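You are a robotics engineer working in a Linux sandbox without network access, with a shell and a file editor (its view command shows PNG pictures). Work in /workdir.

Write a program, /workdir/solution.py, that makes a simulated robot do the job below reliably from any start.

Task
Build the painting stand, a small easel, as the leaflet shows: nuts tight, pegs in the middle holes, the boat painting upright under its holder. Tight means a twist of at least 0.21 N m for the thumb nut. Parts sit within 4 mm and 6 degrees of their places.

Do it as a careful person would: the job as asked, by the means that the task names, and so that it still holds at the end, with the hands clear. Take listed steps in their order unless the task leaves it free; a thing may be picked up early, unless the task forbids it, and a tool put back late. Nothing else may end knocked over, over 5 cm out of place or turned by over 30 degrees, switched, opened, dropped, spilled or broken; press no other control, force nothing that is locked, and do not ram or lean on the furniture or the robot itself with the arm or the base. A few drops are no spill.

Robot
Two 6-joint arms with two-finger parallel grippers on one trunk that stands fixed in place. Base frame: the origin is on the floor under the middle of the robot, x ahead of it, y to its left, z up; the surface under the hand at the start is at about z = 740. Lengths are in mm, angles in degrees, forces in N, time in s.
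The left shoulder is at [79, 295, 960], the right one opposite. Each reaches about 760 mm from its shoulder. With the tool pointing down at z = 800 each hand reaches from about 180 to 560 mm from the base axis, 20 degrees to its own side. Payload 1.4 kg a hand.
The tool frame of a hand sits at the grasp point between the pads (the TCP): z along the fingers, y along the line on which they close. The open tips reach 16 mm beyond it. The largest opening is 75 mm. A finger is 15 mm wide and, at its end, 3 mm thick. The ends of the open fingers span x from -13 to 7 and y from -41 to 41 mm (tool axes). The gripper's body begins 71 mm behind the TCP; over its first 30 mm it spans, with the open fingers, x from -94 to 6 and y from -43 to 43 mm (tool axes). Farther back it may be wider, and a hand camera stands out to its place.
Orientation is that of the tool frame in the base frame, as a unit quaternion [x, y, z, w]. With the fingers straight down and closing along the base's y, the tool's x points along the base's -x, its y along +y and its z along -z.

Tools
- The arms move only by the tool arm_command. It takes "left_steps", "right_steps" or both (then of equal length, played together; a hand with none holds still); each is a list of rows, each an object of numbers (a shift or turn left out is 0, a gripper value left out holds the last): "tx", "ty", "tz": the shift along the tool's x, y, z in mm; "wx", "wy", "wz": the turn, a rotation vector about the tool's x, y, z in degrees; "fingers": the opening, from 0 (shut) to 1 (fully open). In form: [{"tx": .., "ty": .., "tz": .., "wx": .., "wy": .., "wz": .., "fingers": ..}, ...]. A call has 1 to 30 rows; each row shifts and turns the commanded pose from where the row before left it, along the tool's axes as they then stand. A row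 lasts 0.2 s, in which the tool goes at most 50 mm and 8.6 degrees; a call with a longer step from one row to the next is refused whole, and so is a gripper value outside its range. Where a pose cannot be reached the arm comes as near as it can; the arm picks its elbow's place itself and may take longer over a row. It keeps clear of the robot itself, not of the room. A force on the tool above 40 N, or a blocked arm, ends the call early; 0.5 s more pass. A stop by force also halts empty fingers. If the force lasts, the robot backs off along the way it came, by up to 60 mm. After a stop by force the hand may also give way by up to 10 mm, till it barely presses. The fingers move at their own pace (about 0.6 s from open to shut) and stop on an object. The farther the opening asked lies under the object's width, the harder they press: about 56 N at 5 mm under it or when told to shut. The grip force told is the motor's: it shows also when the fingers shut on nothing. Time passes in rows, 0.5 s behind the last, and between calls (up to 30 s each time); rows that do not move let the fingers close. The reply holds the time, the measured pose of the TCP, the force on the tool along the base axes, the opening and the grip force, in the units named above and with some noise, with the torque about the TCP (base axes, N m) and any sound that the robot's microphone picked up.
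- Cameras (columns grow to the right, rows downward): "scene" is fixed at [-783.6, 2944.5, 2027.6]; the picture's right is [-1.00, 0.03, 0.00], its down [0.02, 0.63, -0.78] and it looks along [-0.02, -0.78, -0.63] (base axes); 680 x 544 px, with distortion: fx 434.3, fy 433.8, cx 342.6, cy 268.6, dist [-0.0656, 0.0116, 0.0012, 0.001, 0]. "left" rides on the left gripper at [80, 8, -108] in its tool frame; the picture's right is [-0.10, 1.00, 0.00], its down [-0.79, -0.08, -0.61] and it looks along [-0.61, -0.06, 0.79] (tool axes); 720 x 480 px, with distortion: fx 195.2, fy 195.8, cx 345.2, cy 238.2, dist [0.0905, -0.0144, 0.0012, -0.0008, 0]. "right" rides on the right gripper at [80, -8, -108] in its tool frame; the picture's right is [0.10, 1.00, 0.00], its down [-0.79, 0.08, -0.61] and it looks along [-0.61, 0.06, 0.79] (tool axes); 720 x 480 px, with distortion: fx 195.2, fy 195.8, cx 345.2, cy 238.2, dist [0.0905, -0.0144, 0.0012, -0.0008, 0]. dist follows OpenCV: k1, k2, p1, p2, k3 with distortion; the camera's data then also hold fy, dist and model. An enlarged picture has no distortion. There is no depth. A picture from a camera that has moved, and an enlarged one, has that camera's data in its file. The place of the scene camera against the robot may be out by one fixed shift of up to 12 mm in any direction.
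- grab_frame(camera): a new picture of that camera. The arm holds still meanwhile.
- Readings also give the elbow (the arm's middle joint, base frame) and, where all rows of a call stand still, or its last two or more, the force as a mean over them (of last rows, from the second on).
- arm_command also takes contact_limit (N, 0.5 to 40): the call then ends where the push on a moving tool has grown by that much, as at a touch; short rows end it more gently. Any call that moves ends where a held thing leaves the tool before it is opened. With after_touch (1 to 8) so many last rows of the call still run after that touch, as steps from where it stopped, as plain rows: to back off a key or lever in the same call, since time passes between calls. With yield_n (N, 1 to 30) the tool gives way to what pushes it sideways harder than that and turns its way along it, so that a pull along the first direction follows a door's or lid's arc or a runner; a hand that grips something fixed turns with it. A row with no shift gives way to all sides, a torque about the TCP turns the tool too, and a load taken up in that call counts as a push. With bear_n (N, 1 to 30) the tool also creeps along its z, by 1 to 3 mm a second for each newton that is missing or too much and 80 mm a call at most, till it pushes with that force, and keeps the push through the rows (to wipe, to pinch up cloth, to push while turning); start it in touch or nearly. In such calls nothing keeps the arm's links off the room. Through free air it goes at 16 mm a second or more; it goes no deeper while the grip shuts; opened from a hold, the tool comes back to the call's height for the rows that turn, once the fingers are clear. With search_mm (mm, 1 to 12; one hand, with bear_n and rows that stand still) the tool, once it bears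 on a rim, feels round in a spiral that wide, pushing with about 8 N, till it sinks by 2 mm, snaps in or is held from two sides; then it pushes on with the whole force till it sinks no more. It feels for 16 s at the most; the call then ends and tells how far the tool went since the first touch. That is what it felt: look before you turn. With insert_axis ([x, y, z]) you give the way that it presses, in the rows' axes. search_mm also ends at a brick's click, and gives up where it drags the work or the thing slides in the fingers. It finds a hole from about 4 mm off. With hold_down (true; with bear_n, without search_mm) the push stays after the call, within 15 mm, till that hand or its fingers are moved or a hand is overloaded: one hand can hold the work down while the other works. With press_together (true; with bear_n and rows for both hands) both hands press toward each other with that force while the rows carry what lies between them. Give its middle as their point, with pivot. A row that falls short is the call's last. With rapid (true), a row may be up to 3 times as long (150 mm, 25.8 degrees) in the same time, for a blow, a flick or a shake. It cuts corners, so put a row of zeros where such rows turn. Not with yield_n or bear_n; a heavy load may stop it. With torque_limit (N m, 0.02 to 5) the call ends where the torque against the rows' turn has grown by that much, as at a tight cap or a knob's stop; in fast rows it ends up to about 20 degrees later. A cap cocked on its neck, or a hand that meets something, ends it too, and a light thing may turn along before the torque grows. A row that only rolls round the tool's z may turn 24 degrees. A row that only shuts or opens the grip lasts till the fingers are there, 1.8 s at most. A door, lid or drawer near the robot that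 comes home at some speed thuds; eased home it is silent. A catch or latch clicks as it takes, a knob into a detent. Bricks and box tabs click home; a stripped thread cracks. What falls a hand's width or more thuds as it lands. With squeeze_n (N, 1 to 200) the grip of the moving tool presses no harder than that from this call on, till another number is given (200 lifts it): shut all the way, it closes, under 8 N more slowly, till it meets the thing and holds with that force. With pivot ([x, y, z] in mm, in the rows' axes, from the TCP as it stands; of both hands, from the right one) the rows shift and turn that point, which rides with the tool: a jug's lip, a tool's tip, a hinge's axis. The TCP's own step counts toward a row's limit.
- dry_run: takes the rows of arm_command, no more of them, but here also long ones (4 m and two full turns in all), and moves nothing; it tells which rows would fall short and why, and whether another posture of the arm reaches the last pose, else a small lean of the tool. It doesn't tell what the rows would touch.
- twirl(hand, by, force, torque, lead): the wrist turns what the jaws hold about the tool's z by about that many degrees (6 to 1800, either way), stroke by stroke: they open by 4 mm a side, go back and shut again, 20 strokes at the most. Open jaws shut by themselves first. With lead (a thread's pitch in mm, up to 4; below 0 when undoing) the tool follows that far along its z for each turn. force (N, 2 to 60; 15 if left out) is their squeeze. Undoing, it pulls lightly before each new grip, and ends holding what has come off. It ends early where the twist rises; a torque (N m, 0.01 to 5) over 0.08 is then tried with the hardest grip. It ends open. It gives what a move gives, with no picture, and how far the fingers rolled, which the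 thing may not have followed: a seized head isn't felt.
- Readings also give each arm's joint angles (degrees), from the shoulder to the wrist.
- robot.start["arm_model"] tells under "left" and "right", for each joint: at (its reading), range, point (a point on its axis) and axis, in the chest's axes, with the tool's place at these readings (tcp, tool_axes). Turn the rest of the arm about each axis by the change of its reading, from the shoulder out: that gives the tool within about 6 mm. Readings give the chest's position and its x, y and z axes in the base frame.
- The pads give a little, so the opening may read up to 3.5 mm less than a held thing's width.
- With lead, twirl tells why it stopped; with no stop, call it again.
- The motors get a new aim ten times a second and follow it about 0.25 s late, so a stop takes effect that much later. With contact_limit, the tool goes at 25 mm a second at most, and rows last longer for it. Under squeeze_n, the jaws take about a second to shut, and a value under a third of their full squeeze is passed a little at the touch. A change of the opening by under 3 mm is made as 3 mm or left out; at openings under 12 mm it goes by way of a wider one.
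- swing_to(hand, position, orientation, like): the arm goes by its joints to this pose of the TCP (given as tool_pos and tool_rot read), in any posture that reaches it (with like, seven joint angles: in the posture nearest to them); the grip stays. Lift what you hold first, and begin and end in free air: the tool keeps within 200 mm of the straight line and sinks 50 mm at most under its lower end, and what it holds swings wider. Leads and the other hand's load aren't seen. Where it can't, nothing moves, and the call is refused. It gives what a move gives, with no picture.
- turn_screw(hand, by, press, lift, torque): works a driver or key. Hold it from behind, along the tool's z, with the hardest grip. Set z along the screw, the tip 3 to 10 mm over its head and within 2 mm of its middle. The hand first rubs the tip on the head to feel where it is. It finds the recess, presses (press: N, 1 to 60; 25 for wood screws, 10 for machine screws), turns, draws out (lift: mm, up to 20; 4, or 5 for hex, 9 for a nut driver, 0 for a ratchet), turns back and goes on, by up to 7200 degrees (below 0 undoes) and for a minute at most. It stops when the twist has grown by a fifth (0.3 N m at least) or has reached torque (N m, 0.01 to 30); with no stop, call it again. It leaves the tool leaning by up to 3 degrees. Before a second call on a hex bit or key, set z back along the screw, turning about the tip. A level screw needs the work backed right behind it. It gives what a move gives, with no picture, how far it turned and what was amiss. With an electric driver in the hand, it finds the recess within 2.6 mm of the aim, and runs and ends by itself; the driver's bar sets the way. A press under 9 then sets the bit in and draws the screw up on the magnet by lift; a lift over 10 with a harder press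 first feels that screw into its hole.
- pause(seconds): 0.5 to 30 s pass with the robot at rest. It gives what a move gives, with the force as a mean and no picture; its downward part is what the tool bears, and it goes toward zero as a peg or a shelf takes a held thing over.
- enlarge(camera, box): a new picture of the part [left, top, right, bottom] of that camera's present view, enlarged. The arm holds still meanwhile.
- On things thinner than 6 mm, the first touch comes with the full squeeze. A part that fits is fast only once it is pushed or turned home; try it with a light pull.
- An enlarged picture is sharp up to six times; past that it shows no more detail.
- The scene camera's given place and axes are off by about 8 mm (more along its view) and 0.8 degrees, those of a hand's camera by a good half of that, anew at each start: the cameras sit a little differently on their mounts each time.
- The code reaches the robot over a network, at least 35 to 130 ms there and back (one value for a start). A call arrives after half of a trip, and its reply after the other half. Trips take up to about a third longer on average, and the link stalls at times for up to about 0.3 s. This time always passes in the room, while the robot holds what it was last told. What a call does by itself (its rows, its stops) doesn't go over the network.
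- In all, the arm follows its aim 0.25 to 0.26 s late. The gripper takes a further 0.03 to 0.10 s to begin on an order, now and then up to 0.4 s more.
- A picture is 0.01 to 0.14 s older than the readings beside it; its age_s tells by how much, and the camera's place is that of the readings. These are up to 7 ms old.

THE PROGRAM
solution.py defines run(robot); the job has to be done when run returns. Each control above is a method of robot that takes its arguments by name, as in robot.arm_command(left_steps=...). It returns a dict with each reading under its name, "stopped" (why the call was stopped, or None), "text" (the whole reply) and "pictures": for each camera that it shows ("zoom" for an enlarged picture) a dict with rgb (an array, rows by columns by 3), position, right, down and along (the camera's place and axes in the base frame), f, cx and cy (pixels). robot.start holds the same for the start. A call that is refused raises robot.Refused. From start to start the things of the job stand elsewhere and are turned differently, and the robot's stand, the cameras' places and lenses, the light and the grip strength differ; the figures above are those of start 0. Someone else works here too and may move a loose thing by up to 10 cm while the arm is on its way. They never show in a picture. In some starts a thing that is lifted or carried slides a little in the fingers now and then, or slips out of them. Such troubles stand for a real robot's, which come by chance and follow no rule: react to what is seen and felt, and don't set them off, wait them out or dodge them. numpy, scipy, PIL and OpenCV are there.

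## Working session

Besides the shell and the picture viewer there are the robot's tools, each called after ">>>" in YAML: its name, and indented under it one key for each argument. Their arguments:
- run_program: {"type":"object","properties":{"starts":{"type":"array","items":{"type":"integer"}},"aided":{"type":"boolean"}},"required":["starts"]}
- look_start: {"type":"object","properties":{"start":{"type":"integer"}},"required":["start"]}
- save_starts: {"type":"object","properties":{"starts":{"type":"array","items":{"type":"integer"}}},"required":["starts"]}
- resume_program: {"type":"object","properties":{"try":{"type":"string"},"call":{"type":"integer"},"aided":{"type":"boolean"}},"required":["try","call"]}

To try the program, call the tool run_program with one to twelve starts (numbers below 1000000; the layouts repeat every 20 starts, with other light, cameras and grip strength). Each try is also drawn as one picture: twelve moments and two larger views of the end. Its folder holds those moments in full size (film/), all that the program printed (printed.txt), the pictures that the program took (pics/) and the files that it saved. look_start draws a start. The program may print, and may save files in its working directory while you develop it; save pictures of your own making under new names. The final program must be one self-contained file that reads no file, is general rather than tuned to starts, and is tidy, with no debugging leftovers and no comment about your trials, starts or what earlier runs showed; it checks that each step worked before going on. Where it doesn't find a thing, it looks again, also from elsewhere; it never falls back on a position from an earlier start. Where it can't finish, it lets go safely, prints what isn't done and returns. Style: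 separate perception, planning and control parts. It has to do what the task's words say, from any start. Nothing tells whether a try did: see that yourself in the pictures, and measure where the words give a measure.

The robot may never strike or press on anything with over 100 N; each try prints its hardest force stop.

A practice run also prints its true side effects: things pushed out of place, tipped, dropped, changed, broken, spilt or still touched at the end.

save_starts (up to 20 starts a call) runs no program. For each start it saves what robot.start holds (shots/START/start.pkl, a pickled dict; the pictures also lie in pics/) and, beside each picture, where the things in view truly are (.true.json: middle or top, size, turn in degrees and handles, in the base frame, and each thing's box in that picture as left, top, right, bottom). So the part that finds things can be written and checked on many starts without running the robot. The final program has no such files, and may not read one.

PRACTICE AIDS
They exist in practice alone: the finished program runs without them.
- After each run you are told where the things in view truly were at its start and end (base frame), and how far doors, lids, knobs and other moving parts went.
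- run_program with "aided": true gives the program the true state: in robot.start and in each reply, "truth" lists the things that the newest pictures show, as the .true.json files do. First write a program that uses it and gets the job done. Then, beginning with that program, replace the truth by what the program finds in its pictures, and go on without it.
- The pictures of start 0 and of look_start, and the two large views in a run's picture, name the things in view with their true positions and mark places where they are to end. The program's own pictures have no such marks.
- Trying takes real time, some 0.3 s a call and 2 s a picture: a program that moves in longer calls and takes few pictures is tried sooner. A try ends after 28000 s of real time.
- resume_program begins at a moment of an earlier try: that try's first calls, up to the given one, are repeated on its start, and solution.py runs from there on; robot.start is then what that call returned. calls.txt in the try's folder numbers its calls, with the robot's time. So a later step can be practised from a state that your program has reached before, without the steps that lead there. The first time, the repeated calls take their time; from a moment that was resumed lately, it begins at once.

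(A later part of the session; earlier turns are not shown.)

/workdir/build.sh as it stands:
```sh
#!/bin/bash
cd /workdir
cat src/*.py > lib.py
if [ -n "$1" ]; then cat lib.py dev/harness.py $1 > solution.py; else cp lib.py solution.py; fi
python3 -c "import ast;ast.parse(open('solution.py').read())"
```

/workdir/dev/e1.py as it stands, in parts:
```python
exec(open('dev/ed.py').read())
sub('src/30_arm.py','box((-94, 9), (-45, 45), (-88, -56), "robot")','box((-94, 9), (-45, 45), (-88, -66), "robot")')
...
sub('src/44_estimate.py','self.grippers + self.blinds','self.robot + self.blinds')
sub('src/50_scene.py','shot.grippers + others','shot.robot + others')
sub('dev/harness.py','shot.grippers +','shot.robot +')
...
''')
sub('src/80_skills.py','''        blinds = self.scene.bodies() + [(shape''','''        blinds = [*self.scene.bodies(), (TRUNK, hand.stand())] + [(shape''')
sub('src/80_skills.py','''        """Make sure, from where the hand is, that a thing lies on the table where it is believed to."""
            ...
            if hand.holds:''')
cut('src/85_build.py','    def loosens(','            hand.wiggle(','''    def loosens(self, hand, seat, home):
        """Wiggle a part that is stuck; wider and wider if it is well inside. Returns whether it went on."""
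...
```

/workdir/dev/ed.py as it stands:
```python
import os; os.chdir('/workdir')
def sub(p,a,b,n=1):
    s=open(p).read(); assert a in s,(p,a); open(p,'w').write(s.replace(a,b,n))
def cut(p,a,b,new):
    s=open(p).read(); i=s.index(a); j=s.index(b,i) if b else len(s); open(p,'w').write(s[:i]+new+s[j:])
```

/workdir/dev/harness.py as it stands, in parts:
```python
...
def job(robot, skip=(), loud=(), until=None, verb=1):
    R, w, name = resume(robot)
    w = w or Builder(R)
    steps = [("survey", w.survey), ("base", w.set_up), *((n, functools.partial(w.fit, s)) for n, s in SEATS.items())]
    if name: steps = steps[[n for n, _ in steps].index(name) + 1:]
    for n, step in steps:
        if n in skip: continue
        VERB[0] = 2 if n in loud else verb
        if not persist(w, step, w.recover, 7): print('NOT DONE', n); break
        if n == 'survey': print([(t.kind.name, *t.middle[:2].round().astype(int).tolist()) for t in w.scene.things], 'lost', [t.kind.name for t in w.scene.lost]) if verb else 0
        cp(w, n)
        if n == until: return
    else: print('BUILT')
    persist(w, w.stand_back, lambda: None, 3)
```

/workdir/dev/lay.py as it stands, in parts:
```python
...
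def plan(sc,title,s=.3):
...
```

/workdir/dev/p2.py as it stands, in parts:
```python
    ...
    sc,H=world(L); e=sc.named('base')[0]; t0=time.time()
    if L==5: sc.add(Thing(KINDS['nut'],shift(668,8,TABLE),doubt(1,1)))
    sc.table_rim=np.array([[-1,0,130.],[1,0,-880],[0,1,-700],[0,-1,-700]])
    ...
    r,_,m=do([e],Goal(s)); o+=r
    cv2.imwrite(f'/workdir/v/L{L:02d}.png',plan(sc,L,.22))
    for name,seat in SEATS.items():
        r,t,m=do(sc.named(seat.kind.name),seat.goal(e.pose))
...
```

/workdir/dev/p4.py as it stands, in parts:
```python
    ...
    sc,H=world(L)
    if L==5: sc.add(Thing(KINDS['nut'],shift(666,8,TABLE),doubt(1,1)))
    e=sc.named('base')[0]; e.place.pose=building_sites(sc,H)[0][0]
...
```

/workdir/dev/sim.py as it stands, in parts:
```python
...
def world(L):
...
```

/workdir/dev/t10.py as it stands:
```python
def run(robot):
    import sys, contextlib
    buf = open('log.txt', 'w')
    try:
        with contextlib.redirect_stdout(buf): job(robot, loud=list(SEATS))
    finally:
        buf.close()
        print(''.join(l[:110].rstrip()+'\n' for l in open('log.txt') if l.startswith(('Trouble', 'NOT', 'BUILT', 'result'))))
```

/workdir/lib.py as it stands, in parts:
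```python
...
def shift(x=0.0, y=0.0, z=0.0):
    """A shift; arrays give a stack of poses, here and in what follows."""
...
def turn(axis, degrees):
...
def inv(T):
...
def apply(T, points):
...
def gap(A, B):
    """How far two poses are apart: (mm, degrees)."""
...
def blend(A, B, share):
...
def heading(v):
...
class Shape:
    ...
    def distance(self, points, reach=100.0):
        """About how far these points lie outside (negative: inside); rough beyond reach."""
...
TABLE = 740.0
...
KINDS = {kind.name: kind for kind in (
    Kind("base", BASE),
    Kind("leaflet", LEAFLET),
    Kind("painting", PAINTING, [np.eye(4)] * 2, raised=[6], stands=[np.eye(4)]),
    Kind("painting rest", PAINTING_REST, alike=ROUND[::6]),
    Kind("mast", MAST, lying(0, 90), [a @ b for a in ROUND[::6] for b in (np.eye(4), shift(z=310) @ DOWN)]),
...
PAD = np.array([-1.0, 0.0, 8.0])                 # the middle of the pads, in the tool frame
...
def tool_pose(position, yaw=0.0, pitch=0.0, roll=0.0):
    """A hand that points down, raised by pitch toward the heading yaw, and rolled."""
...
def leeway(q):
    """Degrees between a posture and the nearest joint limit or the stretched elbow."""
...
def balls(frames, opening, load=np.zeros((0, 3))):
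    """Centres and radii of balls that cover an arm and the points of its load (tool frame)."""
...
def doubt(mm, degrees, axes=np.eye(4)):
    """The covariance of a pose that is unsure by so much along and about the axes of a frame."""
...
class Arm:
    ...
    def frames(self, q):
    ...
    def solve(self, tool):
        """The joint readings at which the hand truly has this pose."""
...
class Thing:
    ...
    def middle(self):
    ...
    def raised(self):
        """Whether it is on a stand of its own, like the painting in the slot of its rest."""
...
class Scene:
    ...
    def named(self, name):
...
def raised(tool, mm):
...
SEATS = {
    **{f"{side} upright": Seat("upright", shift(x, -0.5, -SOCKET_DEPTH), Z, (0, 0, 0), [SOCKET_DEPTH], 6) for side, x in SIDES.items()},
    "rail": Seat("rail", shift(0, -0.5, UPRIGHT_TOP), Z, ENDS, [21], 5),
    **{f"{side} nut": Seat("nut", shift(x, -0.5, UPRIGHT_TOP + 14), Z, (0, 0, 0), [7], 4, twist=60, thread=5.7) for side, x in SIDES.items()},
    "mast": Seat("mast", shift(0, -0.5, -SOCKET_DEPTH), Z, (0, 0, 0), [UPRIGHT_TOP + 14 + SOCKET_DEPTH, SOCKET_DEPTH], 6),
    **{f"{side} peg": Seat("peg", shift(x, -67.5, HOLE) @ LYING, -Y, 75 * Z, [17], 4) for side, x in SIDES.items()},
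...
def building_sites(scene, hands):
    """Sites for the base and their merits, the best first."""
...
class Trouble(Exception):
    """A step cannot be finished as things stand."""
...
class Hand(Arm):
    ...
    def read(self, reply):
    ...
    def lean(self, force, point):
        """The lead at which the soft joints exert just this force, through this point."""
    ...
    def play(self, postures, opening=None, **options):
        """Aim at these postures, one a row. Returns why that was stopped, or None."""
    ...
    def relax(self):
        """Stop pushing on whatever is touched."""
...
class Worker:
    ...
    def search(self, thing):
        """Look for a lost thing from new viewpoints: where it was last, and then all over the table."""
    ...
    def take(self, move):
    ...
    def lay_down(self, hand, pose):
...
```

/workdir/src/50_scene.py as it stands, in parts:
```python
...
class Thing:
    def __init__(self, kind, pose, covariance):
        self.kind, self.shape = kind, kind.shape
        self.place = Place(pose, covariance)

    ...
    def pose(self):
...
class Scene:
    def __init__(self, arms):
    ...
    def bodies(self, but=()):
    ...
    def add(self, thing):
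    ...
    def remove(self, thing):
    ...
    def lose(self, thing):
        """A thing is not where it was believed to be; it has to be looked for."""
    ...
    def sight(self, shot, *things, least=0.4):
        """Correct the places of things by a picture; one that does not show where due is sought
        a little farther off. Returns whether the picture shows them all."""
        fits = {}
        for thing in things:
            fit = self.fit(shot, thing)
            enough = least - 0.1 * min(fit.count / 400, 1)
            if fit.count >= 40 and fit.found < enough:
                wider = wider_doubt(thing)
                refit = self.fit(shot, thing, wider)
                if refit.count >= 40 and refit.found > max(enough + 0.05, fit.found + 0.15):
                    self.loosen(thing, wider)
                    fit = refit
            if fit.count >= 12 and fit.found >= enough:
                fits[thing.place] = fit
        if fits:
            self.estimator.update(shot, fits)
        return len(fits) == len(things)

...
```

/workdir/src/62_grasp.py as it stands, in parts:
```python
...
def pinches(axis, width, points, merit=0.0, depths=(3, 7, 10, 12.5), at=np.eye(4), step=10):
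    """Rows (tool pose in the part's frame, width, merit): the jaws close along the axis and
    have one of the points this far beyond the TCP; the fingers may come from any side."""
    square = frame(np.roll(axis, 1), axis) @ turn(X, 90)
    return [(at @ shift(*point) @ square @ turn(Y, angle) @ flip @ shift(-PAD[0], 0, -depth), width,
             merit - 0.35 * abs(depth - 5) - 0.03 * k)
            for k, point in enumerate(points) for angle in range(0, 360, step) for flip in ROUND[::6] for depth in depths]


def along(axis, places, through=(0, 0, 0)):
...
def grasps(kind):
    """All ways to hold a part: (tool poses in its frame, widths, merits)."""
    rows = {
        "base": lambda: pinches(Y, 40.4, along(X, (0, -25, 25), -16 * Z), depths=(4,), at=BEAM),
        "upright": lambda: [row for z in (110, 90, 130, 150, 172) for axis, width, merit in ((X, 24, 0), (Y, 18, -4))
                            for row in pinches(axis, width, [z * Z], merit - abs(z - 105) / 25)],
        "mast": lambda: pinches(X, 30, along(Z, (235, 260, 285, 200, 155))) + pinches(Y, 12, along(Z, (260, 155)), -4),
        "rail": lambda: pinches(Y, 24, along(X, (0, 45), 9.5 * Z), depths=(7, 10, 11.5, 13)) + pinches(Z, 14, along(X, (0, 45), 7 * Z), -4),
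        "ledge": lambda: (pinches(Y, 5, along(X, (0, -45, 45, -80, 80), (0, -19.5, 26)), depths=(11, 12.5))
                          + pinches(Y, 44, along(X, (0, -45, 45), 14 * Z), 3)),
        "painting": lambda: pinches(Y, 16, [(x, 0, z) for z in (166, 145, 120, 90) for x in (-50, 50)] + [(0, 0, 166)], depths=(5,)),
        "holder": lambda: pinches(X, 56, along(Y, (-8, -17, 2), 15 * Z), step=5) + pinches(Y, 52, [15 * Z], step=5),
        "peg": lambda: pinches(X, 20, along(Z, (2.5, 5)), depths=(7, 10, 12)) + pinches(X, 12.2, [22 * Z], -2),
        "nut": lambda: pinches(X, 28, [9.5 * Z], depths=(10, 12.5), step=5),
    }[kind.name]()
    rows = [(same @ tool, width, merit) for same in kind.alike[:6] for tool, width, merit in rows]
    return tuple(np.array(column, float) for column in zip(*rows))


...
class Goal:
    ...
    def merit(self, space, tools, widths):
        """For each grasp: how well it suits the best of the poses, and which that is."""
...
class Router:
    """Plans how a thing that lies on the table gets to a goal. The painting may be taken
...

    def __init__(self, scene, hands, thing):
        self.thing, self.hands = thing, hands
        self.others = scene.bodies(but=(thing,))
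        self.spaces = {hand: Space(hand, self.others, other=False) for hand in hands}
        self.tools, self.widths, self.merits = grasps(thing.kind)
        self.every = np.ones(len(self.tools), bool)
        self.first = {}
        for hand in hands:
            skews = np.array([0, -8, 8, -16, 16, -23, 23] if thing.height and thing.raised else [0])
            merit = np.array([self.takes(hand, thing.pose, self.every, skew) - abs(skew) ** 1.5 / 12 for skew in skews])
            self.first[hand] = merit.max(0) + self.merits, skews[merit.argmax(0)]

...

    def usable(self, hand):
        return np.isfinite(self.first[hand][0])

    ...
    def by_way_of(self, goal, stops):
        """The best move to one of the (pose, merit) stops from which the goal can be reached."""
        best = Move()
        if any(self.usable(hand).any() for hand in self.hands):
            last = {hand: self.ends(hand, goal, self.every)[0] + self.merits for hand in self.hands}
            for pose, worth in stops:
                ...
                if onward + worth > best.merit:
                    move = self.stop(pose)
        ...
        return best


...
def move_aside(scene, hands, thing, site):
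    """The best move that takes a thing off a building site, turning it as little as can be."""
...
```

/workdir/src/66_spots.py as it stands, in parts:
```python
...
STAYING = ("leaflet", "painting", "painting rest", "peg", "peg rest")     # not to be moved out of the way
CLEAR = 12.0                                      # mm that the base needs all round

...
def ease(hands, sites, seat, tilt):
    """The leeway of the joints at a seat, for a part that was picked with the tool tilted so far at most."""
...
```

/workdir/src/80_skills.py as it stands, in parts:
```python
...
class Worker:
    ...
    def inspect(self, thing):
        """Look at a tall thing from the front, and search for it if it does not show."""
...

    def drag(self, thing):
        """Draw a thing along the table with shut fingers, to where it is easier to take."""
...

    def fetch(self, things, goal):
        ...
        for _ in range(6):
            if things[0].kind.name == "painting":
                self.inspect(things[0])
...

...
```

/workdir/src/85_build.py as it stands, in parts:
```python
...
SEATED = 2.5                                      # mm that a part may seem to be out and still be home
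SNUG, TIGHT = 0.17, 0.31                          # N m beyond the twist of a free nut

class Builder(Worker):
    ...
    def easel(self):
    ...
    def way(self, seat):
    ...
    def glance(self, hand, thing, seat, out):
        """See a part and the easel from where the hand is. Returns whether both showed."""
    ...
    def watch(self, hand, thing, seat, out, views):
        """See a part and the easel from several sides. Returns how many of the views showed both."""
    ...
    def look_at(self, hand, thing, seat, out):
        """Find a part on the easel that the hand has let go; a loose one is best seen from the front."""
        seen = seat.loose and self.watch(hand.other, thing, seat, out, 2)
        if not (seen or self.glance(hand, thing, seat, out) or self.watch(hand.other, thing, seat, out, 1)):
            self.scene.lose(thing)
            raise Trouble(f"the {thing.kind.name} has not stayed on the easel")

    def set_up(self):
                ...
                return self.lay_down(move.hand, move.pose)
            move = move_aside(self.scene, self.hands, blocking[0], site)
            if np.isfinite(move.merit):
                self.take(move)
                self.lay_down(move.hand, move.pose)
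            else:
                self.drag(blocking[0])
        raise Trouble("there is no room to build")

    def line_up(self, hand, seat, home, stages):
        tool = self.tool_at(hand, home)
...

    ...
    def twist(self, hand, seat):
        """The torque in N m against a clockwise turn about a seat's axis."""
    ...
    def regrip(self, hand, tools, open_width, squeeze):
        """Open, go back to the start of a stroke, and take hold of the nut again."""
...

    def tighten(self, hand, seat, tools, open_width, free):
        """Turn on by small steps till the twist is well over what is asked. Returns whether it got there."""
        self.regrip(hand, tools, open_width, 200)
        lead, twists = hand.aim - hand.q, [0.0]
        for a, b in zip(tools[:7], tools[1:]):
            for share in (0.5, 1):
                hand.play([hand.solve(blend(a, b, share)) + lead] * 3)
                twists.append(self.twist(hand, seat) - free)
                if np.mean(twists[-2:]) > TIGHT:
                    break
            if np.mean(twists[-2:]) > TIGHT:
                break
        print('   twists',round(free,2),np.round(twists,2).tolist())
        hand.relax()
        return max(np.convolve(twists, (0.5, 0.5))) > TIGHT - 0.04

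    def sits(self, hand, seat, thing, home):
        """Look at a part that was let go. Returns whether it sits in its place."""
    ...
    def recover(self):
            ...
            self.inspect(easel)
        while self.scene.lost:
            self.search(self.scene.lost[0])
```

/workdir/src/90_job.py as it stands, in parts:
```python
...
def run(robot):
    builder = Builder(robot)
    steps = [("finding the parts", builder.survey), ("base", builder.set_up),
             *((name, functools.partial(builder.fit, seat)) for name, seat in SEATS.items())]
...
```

```bash
cd /workdir; cat > /tmp/e.py <<'E'
exec(open('dev/ed.py').read())
cut('src/85_build.py','''    def tighten(self''','''    def sits(self''','''    def tighten(self, hand, seat, tools, open_width, free):
        """Turn on by small steps till the twist is well over what is asked, bearing down so that
        the easel does not turn along. Returns whether it got there."""
        self.regrip(hand, tools, open_width, 200)
        lead, twists = hand.aim - hand.q + hand.lean(-7 * self.way(seat), apply(hand.tool(), PAD)), [0.0, 0.0]
        for tool in (blend(a, b, share / 3) for a, b in zip(tools[:7], tools[1:]) for share in (1, 2, 3)):
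            hand.play([hand.solve(tool) + lead] * 3)
            twists.append(self.twist(hand, seat) - free)
            if np.mean(twists[-3:]) > TIGHT:
                break
        print('   twists',round(free,2),np.round(twists,2).tolist())
        hand.relax()
        return np.mean(twists[-3:]) > TIGHT - 0.03

''')
sub('src/85_build.py','SNUG, TIGHT = 0.17, 0.31 ','SNUG, TIGHT = 0.17, 0.29 ')
sub('src/85_build.py','''        seen = seat.loose and self.watch(hand.other, thing, seat, out, 2)
        if not (seen or self.glance(hand, thing, seat, out) or self.watch(hand.other, thing, seat, out, 1)):
            self.scene.lose(thing)
            raise Trouble(f"the {thing.kind.name} has not stayed on the easel")
''','''        sightings = self.easel.sightings
        seen = seat.loose and self.watch(hand.other, thing, seat, out, 2)
        if not (seen or self.glance(hand, thing, seat, out) or self.watch(hand.other, thing, seat, out, 1)):
            if self.easel.sightings == sightings:
                raise Trouble("the easel is not where it was")
            self.scene.lose(thing)
            raise Trouble(f"the {thing.kind.name} does not show on the easel")
''')
sub('src/50_scene.py','''        self.kind, self.shape = kind, kind.shape
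''','''        self.kind, self.shape, self.sightings = kind, kind.shape, 0
''')
sub('src/50_scene.py','''                fits[thing.place] = fit
''','''                fits[thing.place] = fit
                thing.sightings += 1
''')
sub('src/85_build.py','''        while self.scene.lost:
            self.search(self.scene.lost[0])
''','''        while self.scene.lost:
            thing = self.scene.lost[0]
            try:
                self.search(thing)
            except Trouble:
                if not (self.move and thing is self.move.thing):
                    raise
                self.scene.lost.remove(thing)     # not on the table, so it is looked for on the easel once more
                self.scene.add(thing)
''')
# gather
sub('src/85_build.py','''    def line_up(self''','''    def gather(self):
        """Bring nearer the parts that the frame, once it stands, would put out of reach."""
        frame = [(seat.kind.shape, self.easel.pose @ seat.pose) for seat in SEATS.values() if seat.kind.name in FRAME]
        for thing in [thing for thing in self.scene.things if thing.kind.name not in FRAME + STAYING]:
            if Router(self.scene, self.hands, thing, frame).ease() < 2.5:
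                move = move_aside(self.scene, self.hands, thing, self.easel.pose)
                if np.isfinite(move.merit):
                    self.take(move)
                    self.lay_down(move.hand, move.pose)

    def line_up(self''')
sub('src/66_spots.py','''CLEAR = 12.0''','''FRAME = ("base", "upright", "rail", "mast")
CLEAR = 12.0''')
sub('src/62_grasp.py','''    def __init__(self, scene, hands, thing):
        self.thing, self.hands = thing, hands
        self.others = scene.bodies(but=(thing,))
''','''    def __init__(self, scene, hands, thing, more=()):
        self.thing, self.hands = thing, hands
        self.others = [*scene.bodies(but=(thing,)), *more]
''')
sub('src/62_grasp.py','''    def usable(self, hand):''','''    def ease(self):
        """The merit of the best way to take the thing at all."""
        return max(merit.max() for merit, _ in self.first.values())

    def usable(self, hand):''')
sub('src/62_grasp.py','''        if any(self.usable(hand).any() for hand in self.hands):''','''        if np.isfinite(self.ease()):''')
sub('src/62_grasp.py','for angle in range(0, 360, step)','for angle in np.arange(0, 360, step)')
sub('src/62_grasp.py','''        "nut": lambda: pinches(X, 28, [9.5 * Z], depths=(10, 12.5), step=5),''','''        "nut": lambda: [row for yaw in (0, 10, 20) for row in pinches(X, 28, [9.5 * Z], 0, (10, 12.5), turn(Z, yaw), step=47 / 6)],''')
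sub('src/62_grasp.py','[0, -8, 8, -16, 16, -23, 23]','[0, -8, 8, -15, 15, -21, 21, -25, 25, -28, 28]')
sub('src/90_job.py','("base", builder.set_up),','("base", builder.set_up), ("laying the parts ready", builder.gather),')
sub('dev/harness.py','("base", w.set_up),','("base", w.set_up), ("gather", w.gather),')
sub('dev/p2.py','''    cv2.imwrite(f'/workdir/v/L{L:02d}.png',plan(sc,L,.22))
''','''    fr=[(seat.kind.shape,e.pose@seat.pose) for seat in SEATS.values() if seat.kind.name in FRAME]
    for t in [t for t in sc.things if t.kind.name not in FRAME+STAYING]:
        ea=Router(sc,H,t,fr).ease()
        if ea<4:
            o+=f' <{t.kind.name} {ea:.1f}'
            if ea<2.5:
                m=move_aside(sc,H,t,e.pose); o+=f':{m.merit:.0f}'
                if m.pose is not None: t.place.pose=m.pose
            o+='>'
''')
sub('dev/p2.py','shift(668,8,TABLE)','shift(666,8,TABLE)')
E
python3 /tmp/e.py; ./build.sh dev/t10.py; cd dev; (OMP_NUM_THREADS=1 python3 p2.py 0 1 2 3 4 5 6 7 8 9 & OMP_NUM_THREADS=1 python3 p2.py 10 11 12 13 14 15 16 17 18 19; wait) | sort -n
```

```text
0 10 r13 <ledge 0.6:3> <nut 1.0:1> upr:l8 upr:l8 rai:l9 nut:l6 nut:r7 mas:l7 peg:r11 peg:r10 led:l2 pai:r10@8 hol:r13>r11
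1 26 [nut:9]r13 upr:l9 upr:l9>l9 rai:l6 nut:r4 nut:r7 mas:l7 peg:r11>r11 peg:r7 led:l4 pai:r2@25 hol:r12>r11
2 10 r13 <nut -inf:-inf> upr:l8 upr:l9 rai:l9 nut:r4 nut:DRAG[-43. -25.]r4 mas:l7 peg:r11 peg:r11 led:l4 pai:r0@25>l13 hol:r12>l11
3 14 l13 upr:l8 upr:l10>l9 rai:l9 nut:l7 nut:r6 mas:l7 peg:r9 peg:r8 led:l4 pai:r8@15 hol:r6
4 7 l12 upr:l9 upr:l9 rai:l9 nut:l6 nut:r6 mas:l7 peg:l8 peg:r9 led:l4 pai:r13 hol:r7
5 7 l13 <nut -inf:-inf> upr:l8 upr:l10 rai:l6 nut:l4 nut:DRAG[-25.  43.]l4 mas:l7 peg:l11 peg:r11 led:l4 pai:r7@15 hol:r9>l8
6 13 [mast:5][nut:12]l13 upr:l9 upr:l10>l9 rai:l6 nut:r4 nut:r7 mas:l7 peg:l8 peg:r10 led:l4 pai:r7@21>r13 hol:r11
7 17 r10 upr:l7 upr:l7 rai:l9 nut:r5 nut:r6 mas:l7 peg:r10>r9 peg:r9 led:l4 pai:r13 hol:r7
8 6 l13 upr:l7 upr:l7 rai:l8 nut:r5 nut:r7 mas:l6 peg:r9 peg:r11 led:l4 pai:l12 hol:r7
9 11 [nut:12]r13 <ledge -inf:-inf> upr:l9 upr:l9 rai:l8 nut:r6 nut:r7 mas:l7 peg:r10 peg:r11 led:DRAG[-50.   0.]l3 pai:r5@21>l13 hol:r9>r8
10 13 [mast:5]r13 upr:l8 upr:l9 rai:l8 nut:r5 nut:r7 mas:l7 peg:r11 peg:r11 led:l6>l4 pai:r9@15>l13 hol:r8
11 26 l13 upr:l9 upr:l9>l9 rai:l8 nut:l6 nut:r6 mas:l7 peg:r11>r11 peg:r9 led:l7>l5 pai:r13 hol:r13>r11
12 20 r13 upr:l9 upr:l8 rai:l7 nut:l6 nut:r6 mas:l7 peg:r10>r11 peg:r9 led:l4 pai:r11@8 hol:r11
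13 11 r11 <ledge -inf:-inf> <nut -inf:-inf> upr:l9 upr:l8 rai:l8 nut:r6 nut:DRAG[-43.  25.]r5 mas:l7 peg:r11 peg:r11 led:DRAG[-43.  25.]l3 pai:r15>l13 hol:r9>r8
14 30 l13 upr:l8 upr:l9>l8 rai:l7 nut:r6 nut:r8>r7 mas:l6 peg:r12>l11 peg:r9 led:l6>l4 pai:r15>l13 hol:r9>r8
15 12 l13>r13 upr:l8 upr:l7 rai:l9 nut:r5 nut:l7>l5 mas:l7 peg:r9 peg:r11 led:l4 pai:r11@8 hol:r6
16 22 [rail:10]r14>l13 upr:l9 upr:l10 rai:r7 nut:l4 nut:r6 mas:l7 peg:r12>r10 peg:r9 led:l4 pai:r13 hol:r8>l7
17 22 r13 upr:l9 upr:l6 rai:l7 nut:r6 nut:r6 mas:DRAG[50.  0.]l7 peg:r12>l11 peg:r11 led:l4 pai:r15>l13 hol:r9>r8
18 9 r13 upr:l9 upr:l9 rai:l8 nut:r6 nut:r7 mas:l6 peg:r11 peg:r11 led:l4 pai:r11@8>l13 hol:r12>l11
19 15 r13 upr:l9 upr:l3 rai:l9 nut:l7>l6 nut:r6 mas:l7 peg:r11 peg:l11 led:l6>l5 pai:r13 hol:r13>r11
```

```bash
cd /workdir; cat > /tmp/e.py <<'E'
exec(open('dev/ed.py').read())
sub('src/62_grasp.py','''[row for yaw in (0, 10, 20) for row in pinches(X, 28, [9.5 * Z], 0, (10, 12.5), turn(Z, yaw), step=47 / 6)],''','''[row for yaw in (0, 10, 20) for z, merit, depths in ((9.5, 0, (10, 12.5)), (11.3, -2.5, (12.5,)))
                        for row in pinches(X, 28, [z * Z], merit, depths, turn(Z, yaw), step=47 / 6)],''')
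sub('src/62_grasp.py','abs(skew) ** 1.5 / 12','skew ** 2 / 40')
sub('src/85_build.py','''        """Bring nearer the parts that the frame, once it stands, would put out of reach."""
        frame = [(seat.kind.shape, self.easel.pose @ seat.pose) for seat in SEATS.values() if seat.kind.name in FRAME]
        for thing in [thing for thing in self.scene.things if thing.kind.name not in FRAME + STAYING]:
            if Router(self.scene, self.hands, thing, frame).ease() < 2.5:''','''        """Bring nearer the small parts that the growing easel would put out of easy reach."""
        easel = [(seat.kind.shape, self.easel.pose @ seat.pose) for seat in SEATS.values()]
        for thing in self.scene.named("nut") + self.scene.named("holder"):
            if Router(self.scene, self.hands, thing, easel).ease() < 0.5:''')
sub('src/66_spots.py','''FRAME = ("base", "upright", "rail", "mast")
''','')
sub('dev/p2.py'," if seat.kind.name in FRAME]","]")
sub('dev/p2.py',"not in FRAME+STAYING]","in ('nut','holder')]")
sub('dev/p2.py',"ea<2.5","ea<.5")
E
python3 /tmp/e.py; ./build.sh dev/t10.py; cd dev; (OMP_NUM_THREADS=1 python3 p2.py 0 1 2 3 4 5 6 7 8 9 & OMP_NUM_THREADS=1 python3 p2.py 10 11 12 13 14 15 16 17 18 19; wait) | sort -n | sed 's/upr:.*rai:/ /; s/mas:.*led:/ /'
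```

```text
0 8 r13 <nut 1.0>  l9 nut:l6 nut:r5  l4 pai:r10@8 hol:r13>r11
1 24 [nut:9]r13  l6 nut:r4 nut:r7  l4 pai:r14>r13 hol:r12>r11
2 9 r13 <nut -1.1:3>  l9 nut:r4 nut:r6  l4 pai:r-5@25>l13 hol:r12>l11
3 12 l13  l9 nut:l7 nut:r6  l4 pai:r7@15 hol:r6
4 7 l12  l9 nut:l6 nut:r6  l4 pai:r13 hol:r7
5 8 l13 <nut -inf:-inf>  l6 nut:l5 nut:DRAG[-25.  43.]l4  l4 pai:r6@15 hol:r9>l8
6 15 [mast:5][nut:12]l13  l6 nut:r4 nut:r7  l4 pai:r4@21>r13 hol:r11
7 18 r10  l9 nut:r5 nut:r6  l4 pai:r13 hol:r7
8 8 l13  l8 nut:r5 nut:r7  l4 pai:l12 hol:r7
9 11 [nut:12]r13  l8 nut:r6 nut:r7  DRAG[-50.   0.]l3 pai:r2@21>l13 hol:r9>r8
10 11 [mast:5]r13  l8 nut:r5 nut:r7  l6>l4 pai:r8@15>l13 hol:r8
11 24 l13  l8 nut:l6 nut:r6  l7>l5 pai:r13 hol:r13>r11
12 18 r13  l7 nut:l6 nut:r6  l4 pai:r11@8 hol:r11
13 11 r11 <nut -0.9:3>  l8 nut:r6 nut:r7  DRAG[-43.  25.]l3 pai:r15>l13 hol:r9>r8
14 33 l13  l7 nut:r6 nut:r8>r7  l6>l4 pai:r15>l13 hol:r9>r8
15 10 l13>r13 <nut -inf:11>  l9 nut:r5 nut:r6  l4 pai:r11@8 hol:r6
16 22 [rail:10]r14>l13  r7 nut:l4 nut:r6  l4 pai:r13 hol:r8>l7
17 22 r13  l7 nut:r6 nut:r6  l4 pai:r15>l13 hol:r9>r8
18 10 r13  l8 nut:r6 nut:r7  l4 pai:r11@8>l13 hol:r12>l11
19 15 r13  l9 nut:r3 nut:r7>r6  l6>l5 pai:r13 hol:r13>r11
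```

```bash
cd /workdir/dev; cat > p4.py <<'E'
from sim import *
np.set_printoptions(precision=1,suppress=True,linewidth=160)
sc,H=world(5); sc.add(Thing(KINDS['nut'],shift(667,8,TABLE),doubt(1,1)))
e=sc.named('base')[0]; e.place.pose=building_sites(sc,H)[0][0]
t=max(sc.named('nut'),key=lambda t:t.middle[0]); h=H[0]; d=(t.middle-(60,300,0))[:2]
for p in (44,47,49):
  for op in (43,37):
    res=[]
    for dy in range(-40,11,5):
        T=shift(*t.middle[:2],751.3)@tool_pose((0,0,0),heading(np.r_[d,0])+dy,p)@shift(1,0,-12.5)
        q=h.solve(T); c,rad=balls(h.frames(q),op); wide=rad+np.where(rad>20,3,0)
        gs=[((c[:,2]-TABLE-wide),'table')]+[(x.shape.distance(apply(inv(x.pose),c),100)-wide,x.kind.name) for x in sc.things if x is not t]
        g,n=min(gs,key=lambda a:a[0].min())
        res.append(f"{dy}:{g.min():.1f}{n[:2]}{g.argmin()}/{leeway(q):.0f},{leeway(h.solve(raised(T,45))):.0f}")
    print(p,op,*res)
E
OMP_NUM_THREADS=1 python3 p4.py; grep -o "thumb nut middle \[6[^;]*" -h ../runs/*start25/*.txt | head -2
```

```text
44 43 -40:-6.8ta51/-12,-12 -35:-6.8ta51/-12,-12 -30:-6.8ta51/-12,-12 -25:-6.8ta51/-12,-12 -20:-10.3pa50/-12,-12 -15:-7.9pa50/-1,-11 -10:-6.1pa12/4,-0 -5:-8.2pa12/6,3 0:-10.1pa12/7,4 5:-11.5pa12/6,3 10:-12.4pa12/4,-0
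44 37 -40:-6.7ta51/-12,-12 -35:-6.7ta51/-12,-12 -30:-6.7ta51/-12,-12 -25:-6.8ta51/-12,-12 -20:-8.0pa50/-12,-12 -15:-5.5pa50/-1,-11 -10:-6.1pa12/4,-0 -5:-8.2pa12/6,3 0:-10.1pa12/7,4 5:-11.5pa12/6,3 10:-12.4pa12/4,-0
47 43 -40:-6.8ta51/-12,-12 -35:-6.9ta51/-12,-12 -30:-7.1ta51/-12,-12 -25:-5.6pa50/1,-3 -20:-7.8pa50/9,7 -15:-9.4pa50/13,12 -10:-8.8pa50/16,15 -5:-6.5pa50/18,16 0:-7.5pa49/18,17 5:-14.0ba28/18,16 10:-14.0ba28/16,15
47 37 -40:-6.8ta51/-12,-12 -35:-6.9ta51/-12,-12 -30:-7.0ta51/-12,-12 -25:-3.8pa50/1,-3 -20:-5.6pa50/9,7 -15:-6.5pa50/13,12 -10:-6.0pa50/16,15 -5:-4.8pa12/18,16 0:-7.2pa12/18,17 5:-14.0ba28/18,16 10:-14.0ba28/16,15
49 43 -40:-7.4ta28/-12,-12 -35:-7.4ta28/-12,-12 -30:-0.0pa50/1,-3 -25:-2.6pa50/10,8 -20:-5.0pa50/16,14 -15:-7.3pa50/19,18 -10:-9.0pa50/22,21 -5:-8.8pa50/23,22 0:-6.9pa50/23,23 5:-18.7ba28/23,22 10:-19.5ba28/22,21
49 37 -40:-7.4ta28/-12,-12 -35:-7.4ta28/-12,-12 -30:0.2ta28/1,-3 -25:-0.8pa50/10,8 -20:-3.0pa50/16,14 -15:-5.0pa50/19,18 -10:-6.1pa50/22,21 -5:-6.0pa50/23,22 0:-6.6ba28/23,23 5:-18.7ba28/23,22 10:-19.5ba28/22,21
```

```bash
cd /workdir; cat > /tmp/e.py <<'E'
exec(open('dev/ed.py').read())
sub('src/85_build.py','''            move = move_aside(self.scene, self.hands, blocking[0], site)
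            if np.isfinite(move.merit):
                self.take(move)
                self.lay_down(move.hand, move.pose)
            else:
                self.drag(blocking[0])
''','''            if not self.clear_away(blocking[0], site):
                self.drag(blocking[0])
''')
cut('src/85_build.py','''    def gather(self):''','''    def line_up(self''','''    def gather(self):
        """Bring nearer the small parts that the growing easel would put out of easy reach;
        the painting has to make way if it stands too close to one."""
        site, painting = self.easel.pose, self.scene.named("painting")[0]
        easel = [(seat.kind.shape, site @ seat.pose) for seat in SEATS.values()]
        for thing in self.scene.named("nut") + self.scene.named("holder"):
            if Router(self.scene, self.hands, thing, easel).ease() < 0.5 and not self.clear_away(thing, site):
                if np.linalg.norm((painting.middle - thing.middle)[:2]) < 160:
                    self.inspect(painting)
                    self.clear_away(painting, site)
                    self.clear_away(thing, site)

''')
sub('src/80_skills.py','''    def drag(self, thing):''','''    def clear_away(self, thing, site):
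        """Lay a thing down on a handy spot off the building site. Returns whether there is a grasp for that."""
        move = move_aside(self.scene, self.hands, thing, site)
        if np.isfinite(move.merit):
            self.take(move)
            self.lay_down(move.hand, move.pose)
        return np.isfinite(move.merit)

    def drag(self, thing):''')
sub('dev/p2.py','''                if m.pose is not None: t.place.pose=m.pose
            o+='>\'''','''                if not np.isfinite(m.merit):
                    p=sc.named('painting')[0]; m=move_aside(sc,H,p,e.pose); p.place.pose=m.pose; o+=f' P{m.merit:.0f}@{gap(m.pick,m.tool)[1]:.0f}{p.middle.round()}{heading(p.pose[:3,0]):.0f}'
                    m=move_aside(sc,H,t,e.pose); o+=f':{m.merit:.0f}'
                if np.isfinite(m.merit): t.place.pose=m.pose; o+=str(t.middle.round())
            o+='>\'''')
E
python3 /tmp/e.py; ./build.sh dev/t10.py; cd dev; OMP_NUM_THREADS=1 python3 p2.py 5 2 13
```

```text
5 10 l13 <nut -inf:-inf P10@0[ 358. -340.  830.]-90:2[ 502. -140.  747.]> upr:l8 upr:l10 rai:l6 nut:l5 nut:r5 mas:l7 peg:l11 peg:r11 led:l4 pai:r15>r13 hol:r9>l8
2 10 r13 <nut -1.1:3[ 502. -380.  747.]> upr:l8 upr:l9 rai:l9 nut:r4 nut:r6 mas:l7 peg:r11 peg:r11 led:l4 pai:r-5@25>l13 hol:r12>l11
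13 11 r11 <nut -0.9:3[ 394. -420.  747.]> upr:l9 upr:l8 rai:l8 nut:r6 nut:r7 mas:l7 peg:r11 peg:r11 led:DRAG[-43.  25.]l3 pai:r15>l13 hol:r9>r8
```

>>> run_program:
  starts: [25,22,13,29]

```text
start 25: the program ran to its end; ended at 330 s after 152 calls; force stops 0; side effects: none; picture: runs/043_start25/film.png
truly, at the start (base frame, mm): easel base middle [450.0, 92.0, 775.0], turned 89.0 degrees; easel upright middle [340.0, 406.0, 749.0], turned -4.0 degrees; ledge peg middle [414.0, -82.0, 758.0], turned -109.0 degrees; easel upright middle [408.0, 398.0, 749.0], turned 1.0 degrees; ledge peg middle [394.0, -140.0, 758.0], turned -109.0 degrees; easel mast middle [255.0, 369.0, 746.0], turned -8.0 degrees; cross rail middle [449.0, 398.0, 747.0], turned -90.0 degrees; canvas ledge middle [506.0, 411.0, 755.0], turned -88.0 degrees; canvas holder middle [463.0, -238.0, 751.0], turned 114.0 degrees; boat painting middle [639.0, -92.0, 836.0], turned -88.0 degrees; thumb nut middle [256.0, -282.0, 747.0], turned 136.0 degrees; peg rest middle [400.0, -109.0, 749.0], turned -109.0 degrees
truly, at the end (base frame, mm): easel base middle [373.0, 123.0, 775.0], turned -97.0 degrees; easel upright middle [340.0, 406.0, 749.0], turned -4.0 degrees; ledge peg middle [414.0, -82.0, 758.0], turned -109.0 degrees; easel upright middle [408.0, 398.0, 749.0], turned 1.0 degrees; ledge peg middle [394.0, -140.0, 758.0], turned -109.0 degrees; easel mast middle [255.0, 369.0, 746.0], turned -8.0 degrees; cross rail middle [449.0, 398.0, 747.0], turned -90.0 degrees; canvas ledge middle [506.0, 411.0, 755.0], turned -88.0 degrees; canvas holder middle [463.0, -238.0, 751.0], turned 114.0 degrees; boat painting middle [403.0, -342.0, 830.0], turned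 -29.0 degrees; thumb nut middle [668.0, 8.0, 747.0], turned -147.0 degrees; thumb nut middle [256.0, -282.0, 747.0], turned 136.0 degrees; peg rest middle [400.0, -109.0, 749.0], turned -109.0 degrees
Trouble: the left hand cannot reach there
Trouble: the nut is not where it was
Trouble: the nut is not where it was
Trouble: the nut is not where it was
Trouble: the nut is not where it was
Trouble: the nut is not where it was
Trouble: the nut is not where it was
NOT DONE gather

start 22: the program ran to its end; ended at 308 s after 137 calls; force stops 0; side effects: none; picture: runs/043_start22/film.png
truly, at the start (base frame, mm): easel base middle [462.0, 46.0, 775.0], turned -179.0 degrees; easel upright middle [394.0, 341.0, 749.0], turned -1.0 degrees; ledge peg middle [526.0, -182.0, 758.0], turned -86.0 degrees; easel upright middle [450.0, 346.0, 749.0], turned -3.0 degrees; ledge peg middle [530.0, -243.0, 758.0], turned -86.0 degrees; easel mast middle [298.0, 368.0, 746.0], turned 4.0 degrees; cross rail middle [502.0, 365.0, 747.0], turned -92.0 degrees; canvas ledge middle [565.0, 345.0, 755.0], turned -93.0 degrees; canvas holder middle [332.0, -215.0, 751.0], turned -122.0 degrees; boat painting middle [657.0, -262.0, 836.0], turned -90.0 degrees; thumb nut middle [394.0, -342.0, 747.0], turned -104.0 degrees; peg rest middle [524.0, -213.0, 749.0], turned -86.0 degrees
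truly, at the end (base frame, mm): easel base middle [351.0, 4.0, 775.0], turned -103.0 degrees; easel upright middle [394.0, 341.0, 749.0], turned -1.0 degrees; ledge peg middle [526.0, -182.0, 758.0], turned -86.0 degrees; easel upright middle [450.0, 346.0, 749.0], turned -3.0 degrees; ledge peg middle [530.0, -243.0, 758.0], turned -86.0 degrees; easel mast middle [298.0, 368.0, 746.0], turned 4.0 degrees; cross rail middle [502.0, 365.0, 747.0], turned -92.0 degrees; canvas ledge middle [565.0, 345.0, 755.0], turned -93.0 degrees; canvas holder middle [332.0, -215.0, 751.0], turned -122.0 degrees; boat painting middle [657.0, -262.0, 836.0], turned -90.0 degrees; thumb nut middle [675.0, -30.0, 747.0], turned 89.0 degrees; thumb nut middle [394.0, -342.0, 747.0], turned -104.0 degrees; peg rest middle [524.0, -213.0, 749.0], turned -86.0 degrees
Trouble: the nut is not where it was
Trouble: the nut is not where it was
Trouble: the nut is not where it was
Trouble: the nut is not where it was
Trouble: the nut is not where it was
Trouble: the nut is not where it was
Trouble: the nut is not where it was
NOT DONE gather

start 13: the program ran to its end; ended at 1612 s after 835 calls; force stops 0; side effects: none; picture: runs/043_start13/film.png
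truly, at the start (base frame, mm): easel base middle [491.0, -129.0, 775.0], turned 79.0 degrees; easel upright middle [440.0, 163.0, 749.0], turned -4.0 degrees; ledge peg middle [500.0, -348.0, 758.0], turned -91.0 degrees; easel upright middle [500.0, 154.0, 749.0], turned -6.0 degrees; ledge peg middle [500.0, -409.0, 758.0], turned -91.0 degrees; easel mast middle [381.0, 225.0, 746.0], turned 0.0 degrees; cross rail middle [559.0, 174.0, 747.0], turned -89.0 degrees; canvas ledge middle [629.0, 168.0, 755.0], turned -83.0 degrees; canvas holder middle [387.0, -519.0, 751.0], turned -14.0 degrees; boat painting middle [641.0, -428.0, 836.0], turned -63.0 degrees; thumb nut middle [337.0, -325.0, 747.0], turned 145.0 degrees; thumb nut middle [648.0, -534.0, 747.0], turned -9.0 degrees; peg rest middle [496.0, -379.0, 749.0], turned -91.0 degrees
truly, at the end (base frame, mm): easel base middle [364.0, -117.0, 774.0], turned -91.0 degrees; easel upright middle [365.0, -17.0, 870.0], turned 89.0 degrees; ledge peg middle [331.0, -17.0, 843.0], turned -89.0 degrees; easel upright middle [362.0, -217.0, 870.0], turned 89.0 degrees; ledge peg middle [328.0, -215.0, 843.0], turned -94.0 degrees; easel mast middle [370.0, -117.0, 919.0], turned -91.0 degrees; cross rail middle [376.0, -118.0, 961.0], turned -91.0 degrees; canvas ledge middle [586.0, 172.0, 762.0], turned -85.0 degrees; canvas holder middle [387.0, -519.0, 751.0], turned -14.0 degrees; boat painting middle [642.0, -428.0, 836.0], turned -63.0 degrees; thumb nut middle [376.0, -217.0, 975.0], turned 96.0 degrees; thumb nut middle [378.0, -17.0, 975.0], turned 39.0 degrees; peg rest middle [496.0, -377.0, 749.0], turned -91.0 degrees; slotted rest middle [641.0, -428.0, 755.0], turned -63.0 degrees
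Trouble: the nut is not where it was
Trouble: the nut is not where it was
Trouble: the upright is not where it was
result upright [0.2 0.3 0.8] [-0.5  0.   0.3]
result upright [0.3 0.1 1.4] [-0.5 -0.2  1.5]
result rail [-0.1  0.5  0.5] [-0.6 -0.1  0.3]
result nut [-1.6  0.  -0.6] [-0.3 -0.6  0.4]
result nut [-1.5  0.8 -0.8] [ 0.2 -0.9  0.4]
result mast [0.6 0.8 0.5] [-0.2 -0.  -0.1]
result peg [4.9 1.3 1.1] [ 3.  -0.6 -0.2]
result peg [-2.3  1.7  2.5] [ 0.7 -3.4  0.4]
Trouble: the ledge is not where it was
Trouble: the ledge is not where it was
Trouble: the ledge is not where it was
Trouble: the ledge is not where it was
Trouble: the ledge is not where it was
Trouble: the ledge is not where it was
Trouble: the ledge is not where it was
NOT DONE ledge

start 29: the program ran to its end; ended at 1843 s after 1075 calls; force stops 0; side effects: none; picture: runs/043_start29/film.png
truly, at the start (base frame, mm): easel base middle [501.0, -118.0, 775.0], turned 93.0 degrees; easel upright middle [421.0, 224.0, 749.0], turned -6.0 degrees; ledge peg middle [409.0, -289.0, 758.0], turned -87.0 degrees; easel upright middle [490.0, 224.0, 749.0], turned 0.0 degrees; ledge peg middle [412.0, -350.0, 758.0], turned -87.0 degrees; easel mast middle [346.0, 212.0, 746.0], turned -3.0 degrees; cross rail middle [536.0, 235.0, 747.0], turned 94.0 degrees; canvas ledge middle [639.0, 253.0, 755.0], turned -95.0 degrees; canvas holder middle [554.0, -536.0, 751.0], turned 116.0 degrees; boat painting middle [680.0, -321.0, 836.0], turned -80.0 degrees; thumb nut middle [344.0, -73.0, 747.0], turned 97.0 degrees; thumb nut middle [505.0, -426.0, 747.0], turned 2.0 degrees; peg rest middle [406.0, -319.0, 749.0], turned -87.0 degrees
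truly, at the end (base frame, mm): easel base middle [345.0, -70.0, 773.0], turned -92.0 degrees; easel upright middle [340.0, -170.0, 870.0], turned 88.0 degrees; ledge peg middle [306.0, -168.0, 842.0], turned -95.0 degrees; easel upright middle [347.0, 30.0, 870.0], turned 88.0 degrees; ledge peg middle [313.0, 31.0, 842.0], turned -93.0 degrees; easel mast middle [350.0, -70.0, 919.0], turned -92.0 degrees; cross rail middle [355.0, -71.0, 961.0], turned 88.0 degrees; canvas ledge middle [308.0, -69.0, 855.0], turned -92.0 degrees; canvas holder middle [354.0, -71.0, 1041.0], turned -92.0 degrees; boat painting middle [333.0, -68.0, 949.0], turned -92.0 degrees; thumb nut middle [353.0, -170.0, 975.0], turned 121.0 degrees; thumb nut middle [359.0, 29.0, 975.0], turned 145.0 degrees; peg rest middle [406.0, -322.0, 749.0], turned -87.0 degrees
result upright [ 0.7 -1.5  1.6] [-0.9  0.3 -0.4]
Trouble: the left hand cannot reach there
result upright [-0.4 -0.2  0.8] [-0.4 -0.1  0.1]
result rail [ 1.   0.4 -1.1] [-0.1  1.1 -0.3]
result nut [-1.2 -0.5 -0.2] [-0.5  0.7  1.6]
result nut [-0.8  0.1 -0.6] [-0.5 -0.6  2.1]
result mast [-2.3 -1.5  1. ] [0.7 0.  0.4]
result peg [ 3.6 -0.2  0.6] [ 2.2 -0.5  0.4]
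result peg [1.7 0.6 0.2] [ 2.3 -0.9  0.2]
Trouble: the ledge is not where it was
result ledge [-0.2 -1.4 -1. ] [ 3.  -0.6  0.4]
result painting [-2.2  2.4 -0.3] [0.6 0.1 0.5]
result holder [ 2.8  4.4 -1.6] [-3.6 -0.6 -1.4]
BUILT
```

```bash
cd /workdir; for s in 25 22; do awk '/CP base/{f=1} f' runs/043_start$s/log.txt | head -24 | cut -c1-170; echo; done; awk '/CP right peg/{f=1} f' runs/043_start13/log.txt | head -22 | cut -c1-170; echo;  awk '/CP right peg/{f=1} f' runs/043_start29/log.txt | head -14 | cut -c1-170
```

```text
CP base call=49 t=84
  s5 r painting 0.77/198 [-0.7  1.8  0.4  0.2 -0.2 -0.1] x1 
[52] take painting left m=7.1 last=False at [627. -38. 911.] z=[  0. -10.   0.] w=16.0 skew=0
  s6 l painting 0.38/93 [ 3.9  1.4 -2.4 -0.6  0.1 -0.6] x4 
  s7 l painting* 0.38/150 [ 1.8 -0.3 -0.8 -0.6 -2.  -0.5] x3 
  width 15.6
  s8 l painting* 0.42/150 [-0.4 -0.  -1.1 -0.1 -2.  -0.1] x1 
Trouble: the left hand cannot reach there
[67] put_away
  s9 l painting* 0.63/85 [-6.5  1.  -4.3  0.8  3.5 -0.1] x5 
  s10 l painting 0.57/160 [ 2.  -1.6 -1.8  0.4  0.2  0.9] x2 
  s11 l base 0.68/679 [ 2.2  0.2  0.4  0.2 -0.1 -0.2] x1 
[81] take nut right m=3.1 last=False at [649.   2. 759.] z=[ 6.  4. -7.] w=28.0 skew=0
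  s12 r nut 0.67/97 [ 5.4  4.4 -1.3  0.4 -0.5 -1. ] x5 
  colours 0.07
Trouble: the nut is not where it was
  s13 l base 0.68/671 [ 0.6 -0.1 -0.   0.1  0.1 -0.1] x0 
[89] search nut[660.   9. 747.]
  s14 l nut 0.47/66 [ 1.7 -1.1 -0.4 -0.8  0.1 -0.1] nut 0.48/62 [ 1.4 -8.5 -3.5 -3.1  0.8  8.1] x-1 NO
  s15 l nut 0.60/43 [ 0.9 -3.4  0.6 -0.5 -0.2  0.6] x1 
[93] take nut right m=2.7 last=False at [652.   5. 759.] z=[ 6.  4. -7.] w=28.0 skew=0
  s16 r nut 0.73/110 [-0.1 -0.8 -0.3  0.3 -0.3 -1.1] x1 
  colours 0.04
Trouble: the nut is not where it was

CP base call=49 t=81
[49] take nut right m=3.3 last=False at [665. -41. 759.] z=[ 6.  4. -7.] w=28.0 skew=0
  s5 r nut 0.84/114 [ 1.9 -4.4 -3.9  0.1 -0.2 -1.1] x8 
  colours 0.25
Trouble: the nut is not where it was
  s6 l base 0.70/597 [ 0.5 -0.4 -0.1  0.1 -0.3 -0.2] x1 
[56] search nut[675. -40. 746.]
  s7 r nut 0.55/46 [ 3.3 -4.2  1.1 -0.2 -0.8  0.6] x3 
  s8 r nut 0.61/43 [ 0.2 -1.5  0.9  0.3 -0.3 -0.4] x1 
[62] take nut right m=3.4 last=False at [665. -41. 759.] z=[ 6.  4. -7.] w=28.0 skew=0
  s9 r nut 0.86/107 [ 1.3 -1.7 -2.5  0.2 -0.3 -1.2] x4 
  colours 0.09
Trouble: the nut is not where it was
  s10 l base 0.71/604 [ 0.3  0.5 -0.   0.   0.   0. ] x0 
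[70] search nut[675. -38. 746.]
  s11 r nut 0.53/46 [ 2.6 -5.2  1.3 -0.2 -0.8  0.5] x5 
  s12 r nut 0.63/43 [-0.1  0.5  1.3  0.4 -0.3 -0.2] x1 
[76] take nut right m=3.4 last=False at [665. -41. 759.] z=[ 6.  4. -7.] w=28.0 skew=0
  s13 r nut 0.86/104 [ 0.9 -0.8 -2.3  0.2 -0.2 -1. ] x3 
  colours 0.10
Trouble: the nut is not where it was
  s14 l base 0.71/604 [-0.3  0.1  0.1 -0.   0.   0. ] x0 
[84] search nut[674. -38. 746.]
  s15 r nut 0.52/46 [-0.2  6.1  0.   0.  -0.6  0.4] x4 

CP right peg call=737 t=1344
[737] drag ledge[625. 168. 754.]
  s113 l ledge 0.42/350 [-0.1  1.1  1.   0.1  0.5  0.2] x1 
  s114 l ledge 0.10/332 [-9.1  6.2 -1.8 -0.   0.5 -0.1] ledge 0.11/318 [-16.6   6.3  -0.5   0.2   0.7  -0.2] x-1 NO
Trouble: the ledge is not where it was
  s115 r base 0.54/987 [ 2.5 -2.1 -1.1 -0.4  0.1  0. ] x2 
[759] search ledge[582. 193. 755.]
  s116 l ledge 0.44/447 [ 3.8  3.3  3.9 -0.4 -0.1  0.5] x13 
  s117 l ledge 0.40/440 [-1.  -0.8 -3.2 -0.2  0.2  0.2] ledge 0.40/442 [-1.2 -1.7 -3.7 -0.4  0.3 -0. ] x-1 NO
[764] drag ledge[579. 172. 762.]
  s118 l ledge 0.48/405 [ 1.3  2.7 -4.3  0.3  0.3  0.4] x8 
  colours 0.19
Trouble: the ledge is not where it was
  s119 r base 0.54/985 [-0.1 -0.3  0.1 -0.1  0.  -0. ] x0 
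[772] search ledge[583. 171. 764.]
  s120 l ledge 0.42/472 [ 2.8  1.1  3.  -0.5 -0.1  0.4] x5 
  s121 l ledge 0.39/399 [-0.5 -1.2 -1.5 -0.1  0.1  0.3] ledge 0.39/397 [-0.8 -2.1 -2.  -0.3  0.2  0.1] x-1 NO
[777] drag ledge[580. 172. 762.]
  s122 l ledge 0.48/408 [ 0.5  1.7 -3.5  0.4  0.3  1.1] x10 
  colours 0.22
Trouble: the ledge is not where it was
  s123 r base 0.54/988 [ 0.2 -0.1 -0.1 -0.1  0.   0. ] x0 

CP right peg call=888 t=1502
[888] drag ledge[635. 259. 755.]
  s121 l ledge 0.44/239 [-2.1  1.  -2.3 -0.2 -0.1  0.5] x2 
  s122 l ledge 0.11/218 [4.5 3.4 0.  0.1 0.  1.7] ledge 0.11/218 [ 5.   3.5 -0.3  0.2  0.1  1.7] x-1 NO
Trouble: the ledge is not where it was
  s123 r base 0.52/704 [ 2.  -1.8  1.  -0.2  0.7 -0.3] x4 
[910] search ledge[586. 261. 754.]
  s124 l ledge 0.63/515 [-0.1  1.2  0.7 -0.1 -0.1 -0.4] x1 
  s125 l ledge 0.73/283 [-0.5 -0.1  0.6 -0.  -0.1 -0. ] x1 
[915] take ledge left m=3.8 last=True at [553. 229. 778.] z=[ -1.  -2. -10.] w=5.0 skew=0
  s126 l ledge 0.49/262 [-1.5  0.  -0.2 -0.   0.   0.1] x0 
  s127 l ledge* 0.51/174 [ 1.3  0.  -0.7 -0.1 -0.1 -0.3] x0 
  width 4.2
  s128 l ledge* 0.47/150 [ 0.7 -0.5  0.9 -1.6  0.3  0.2] x1 
```

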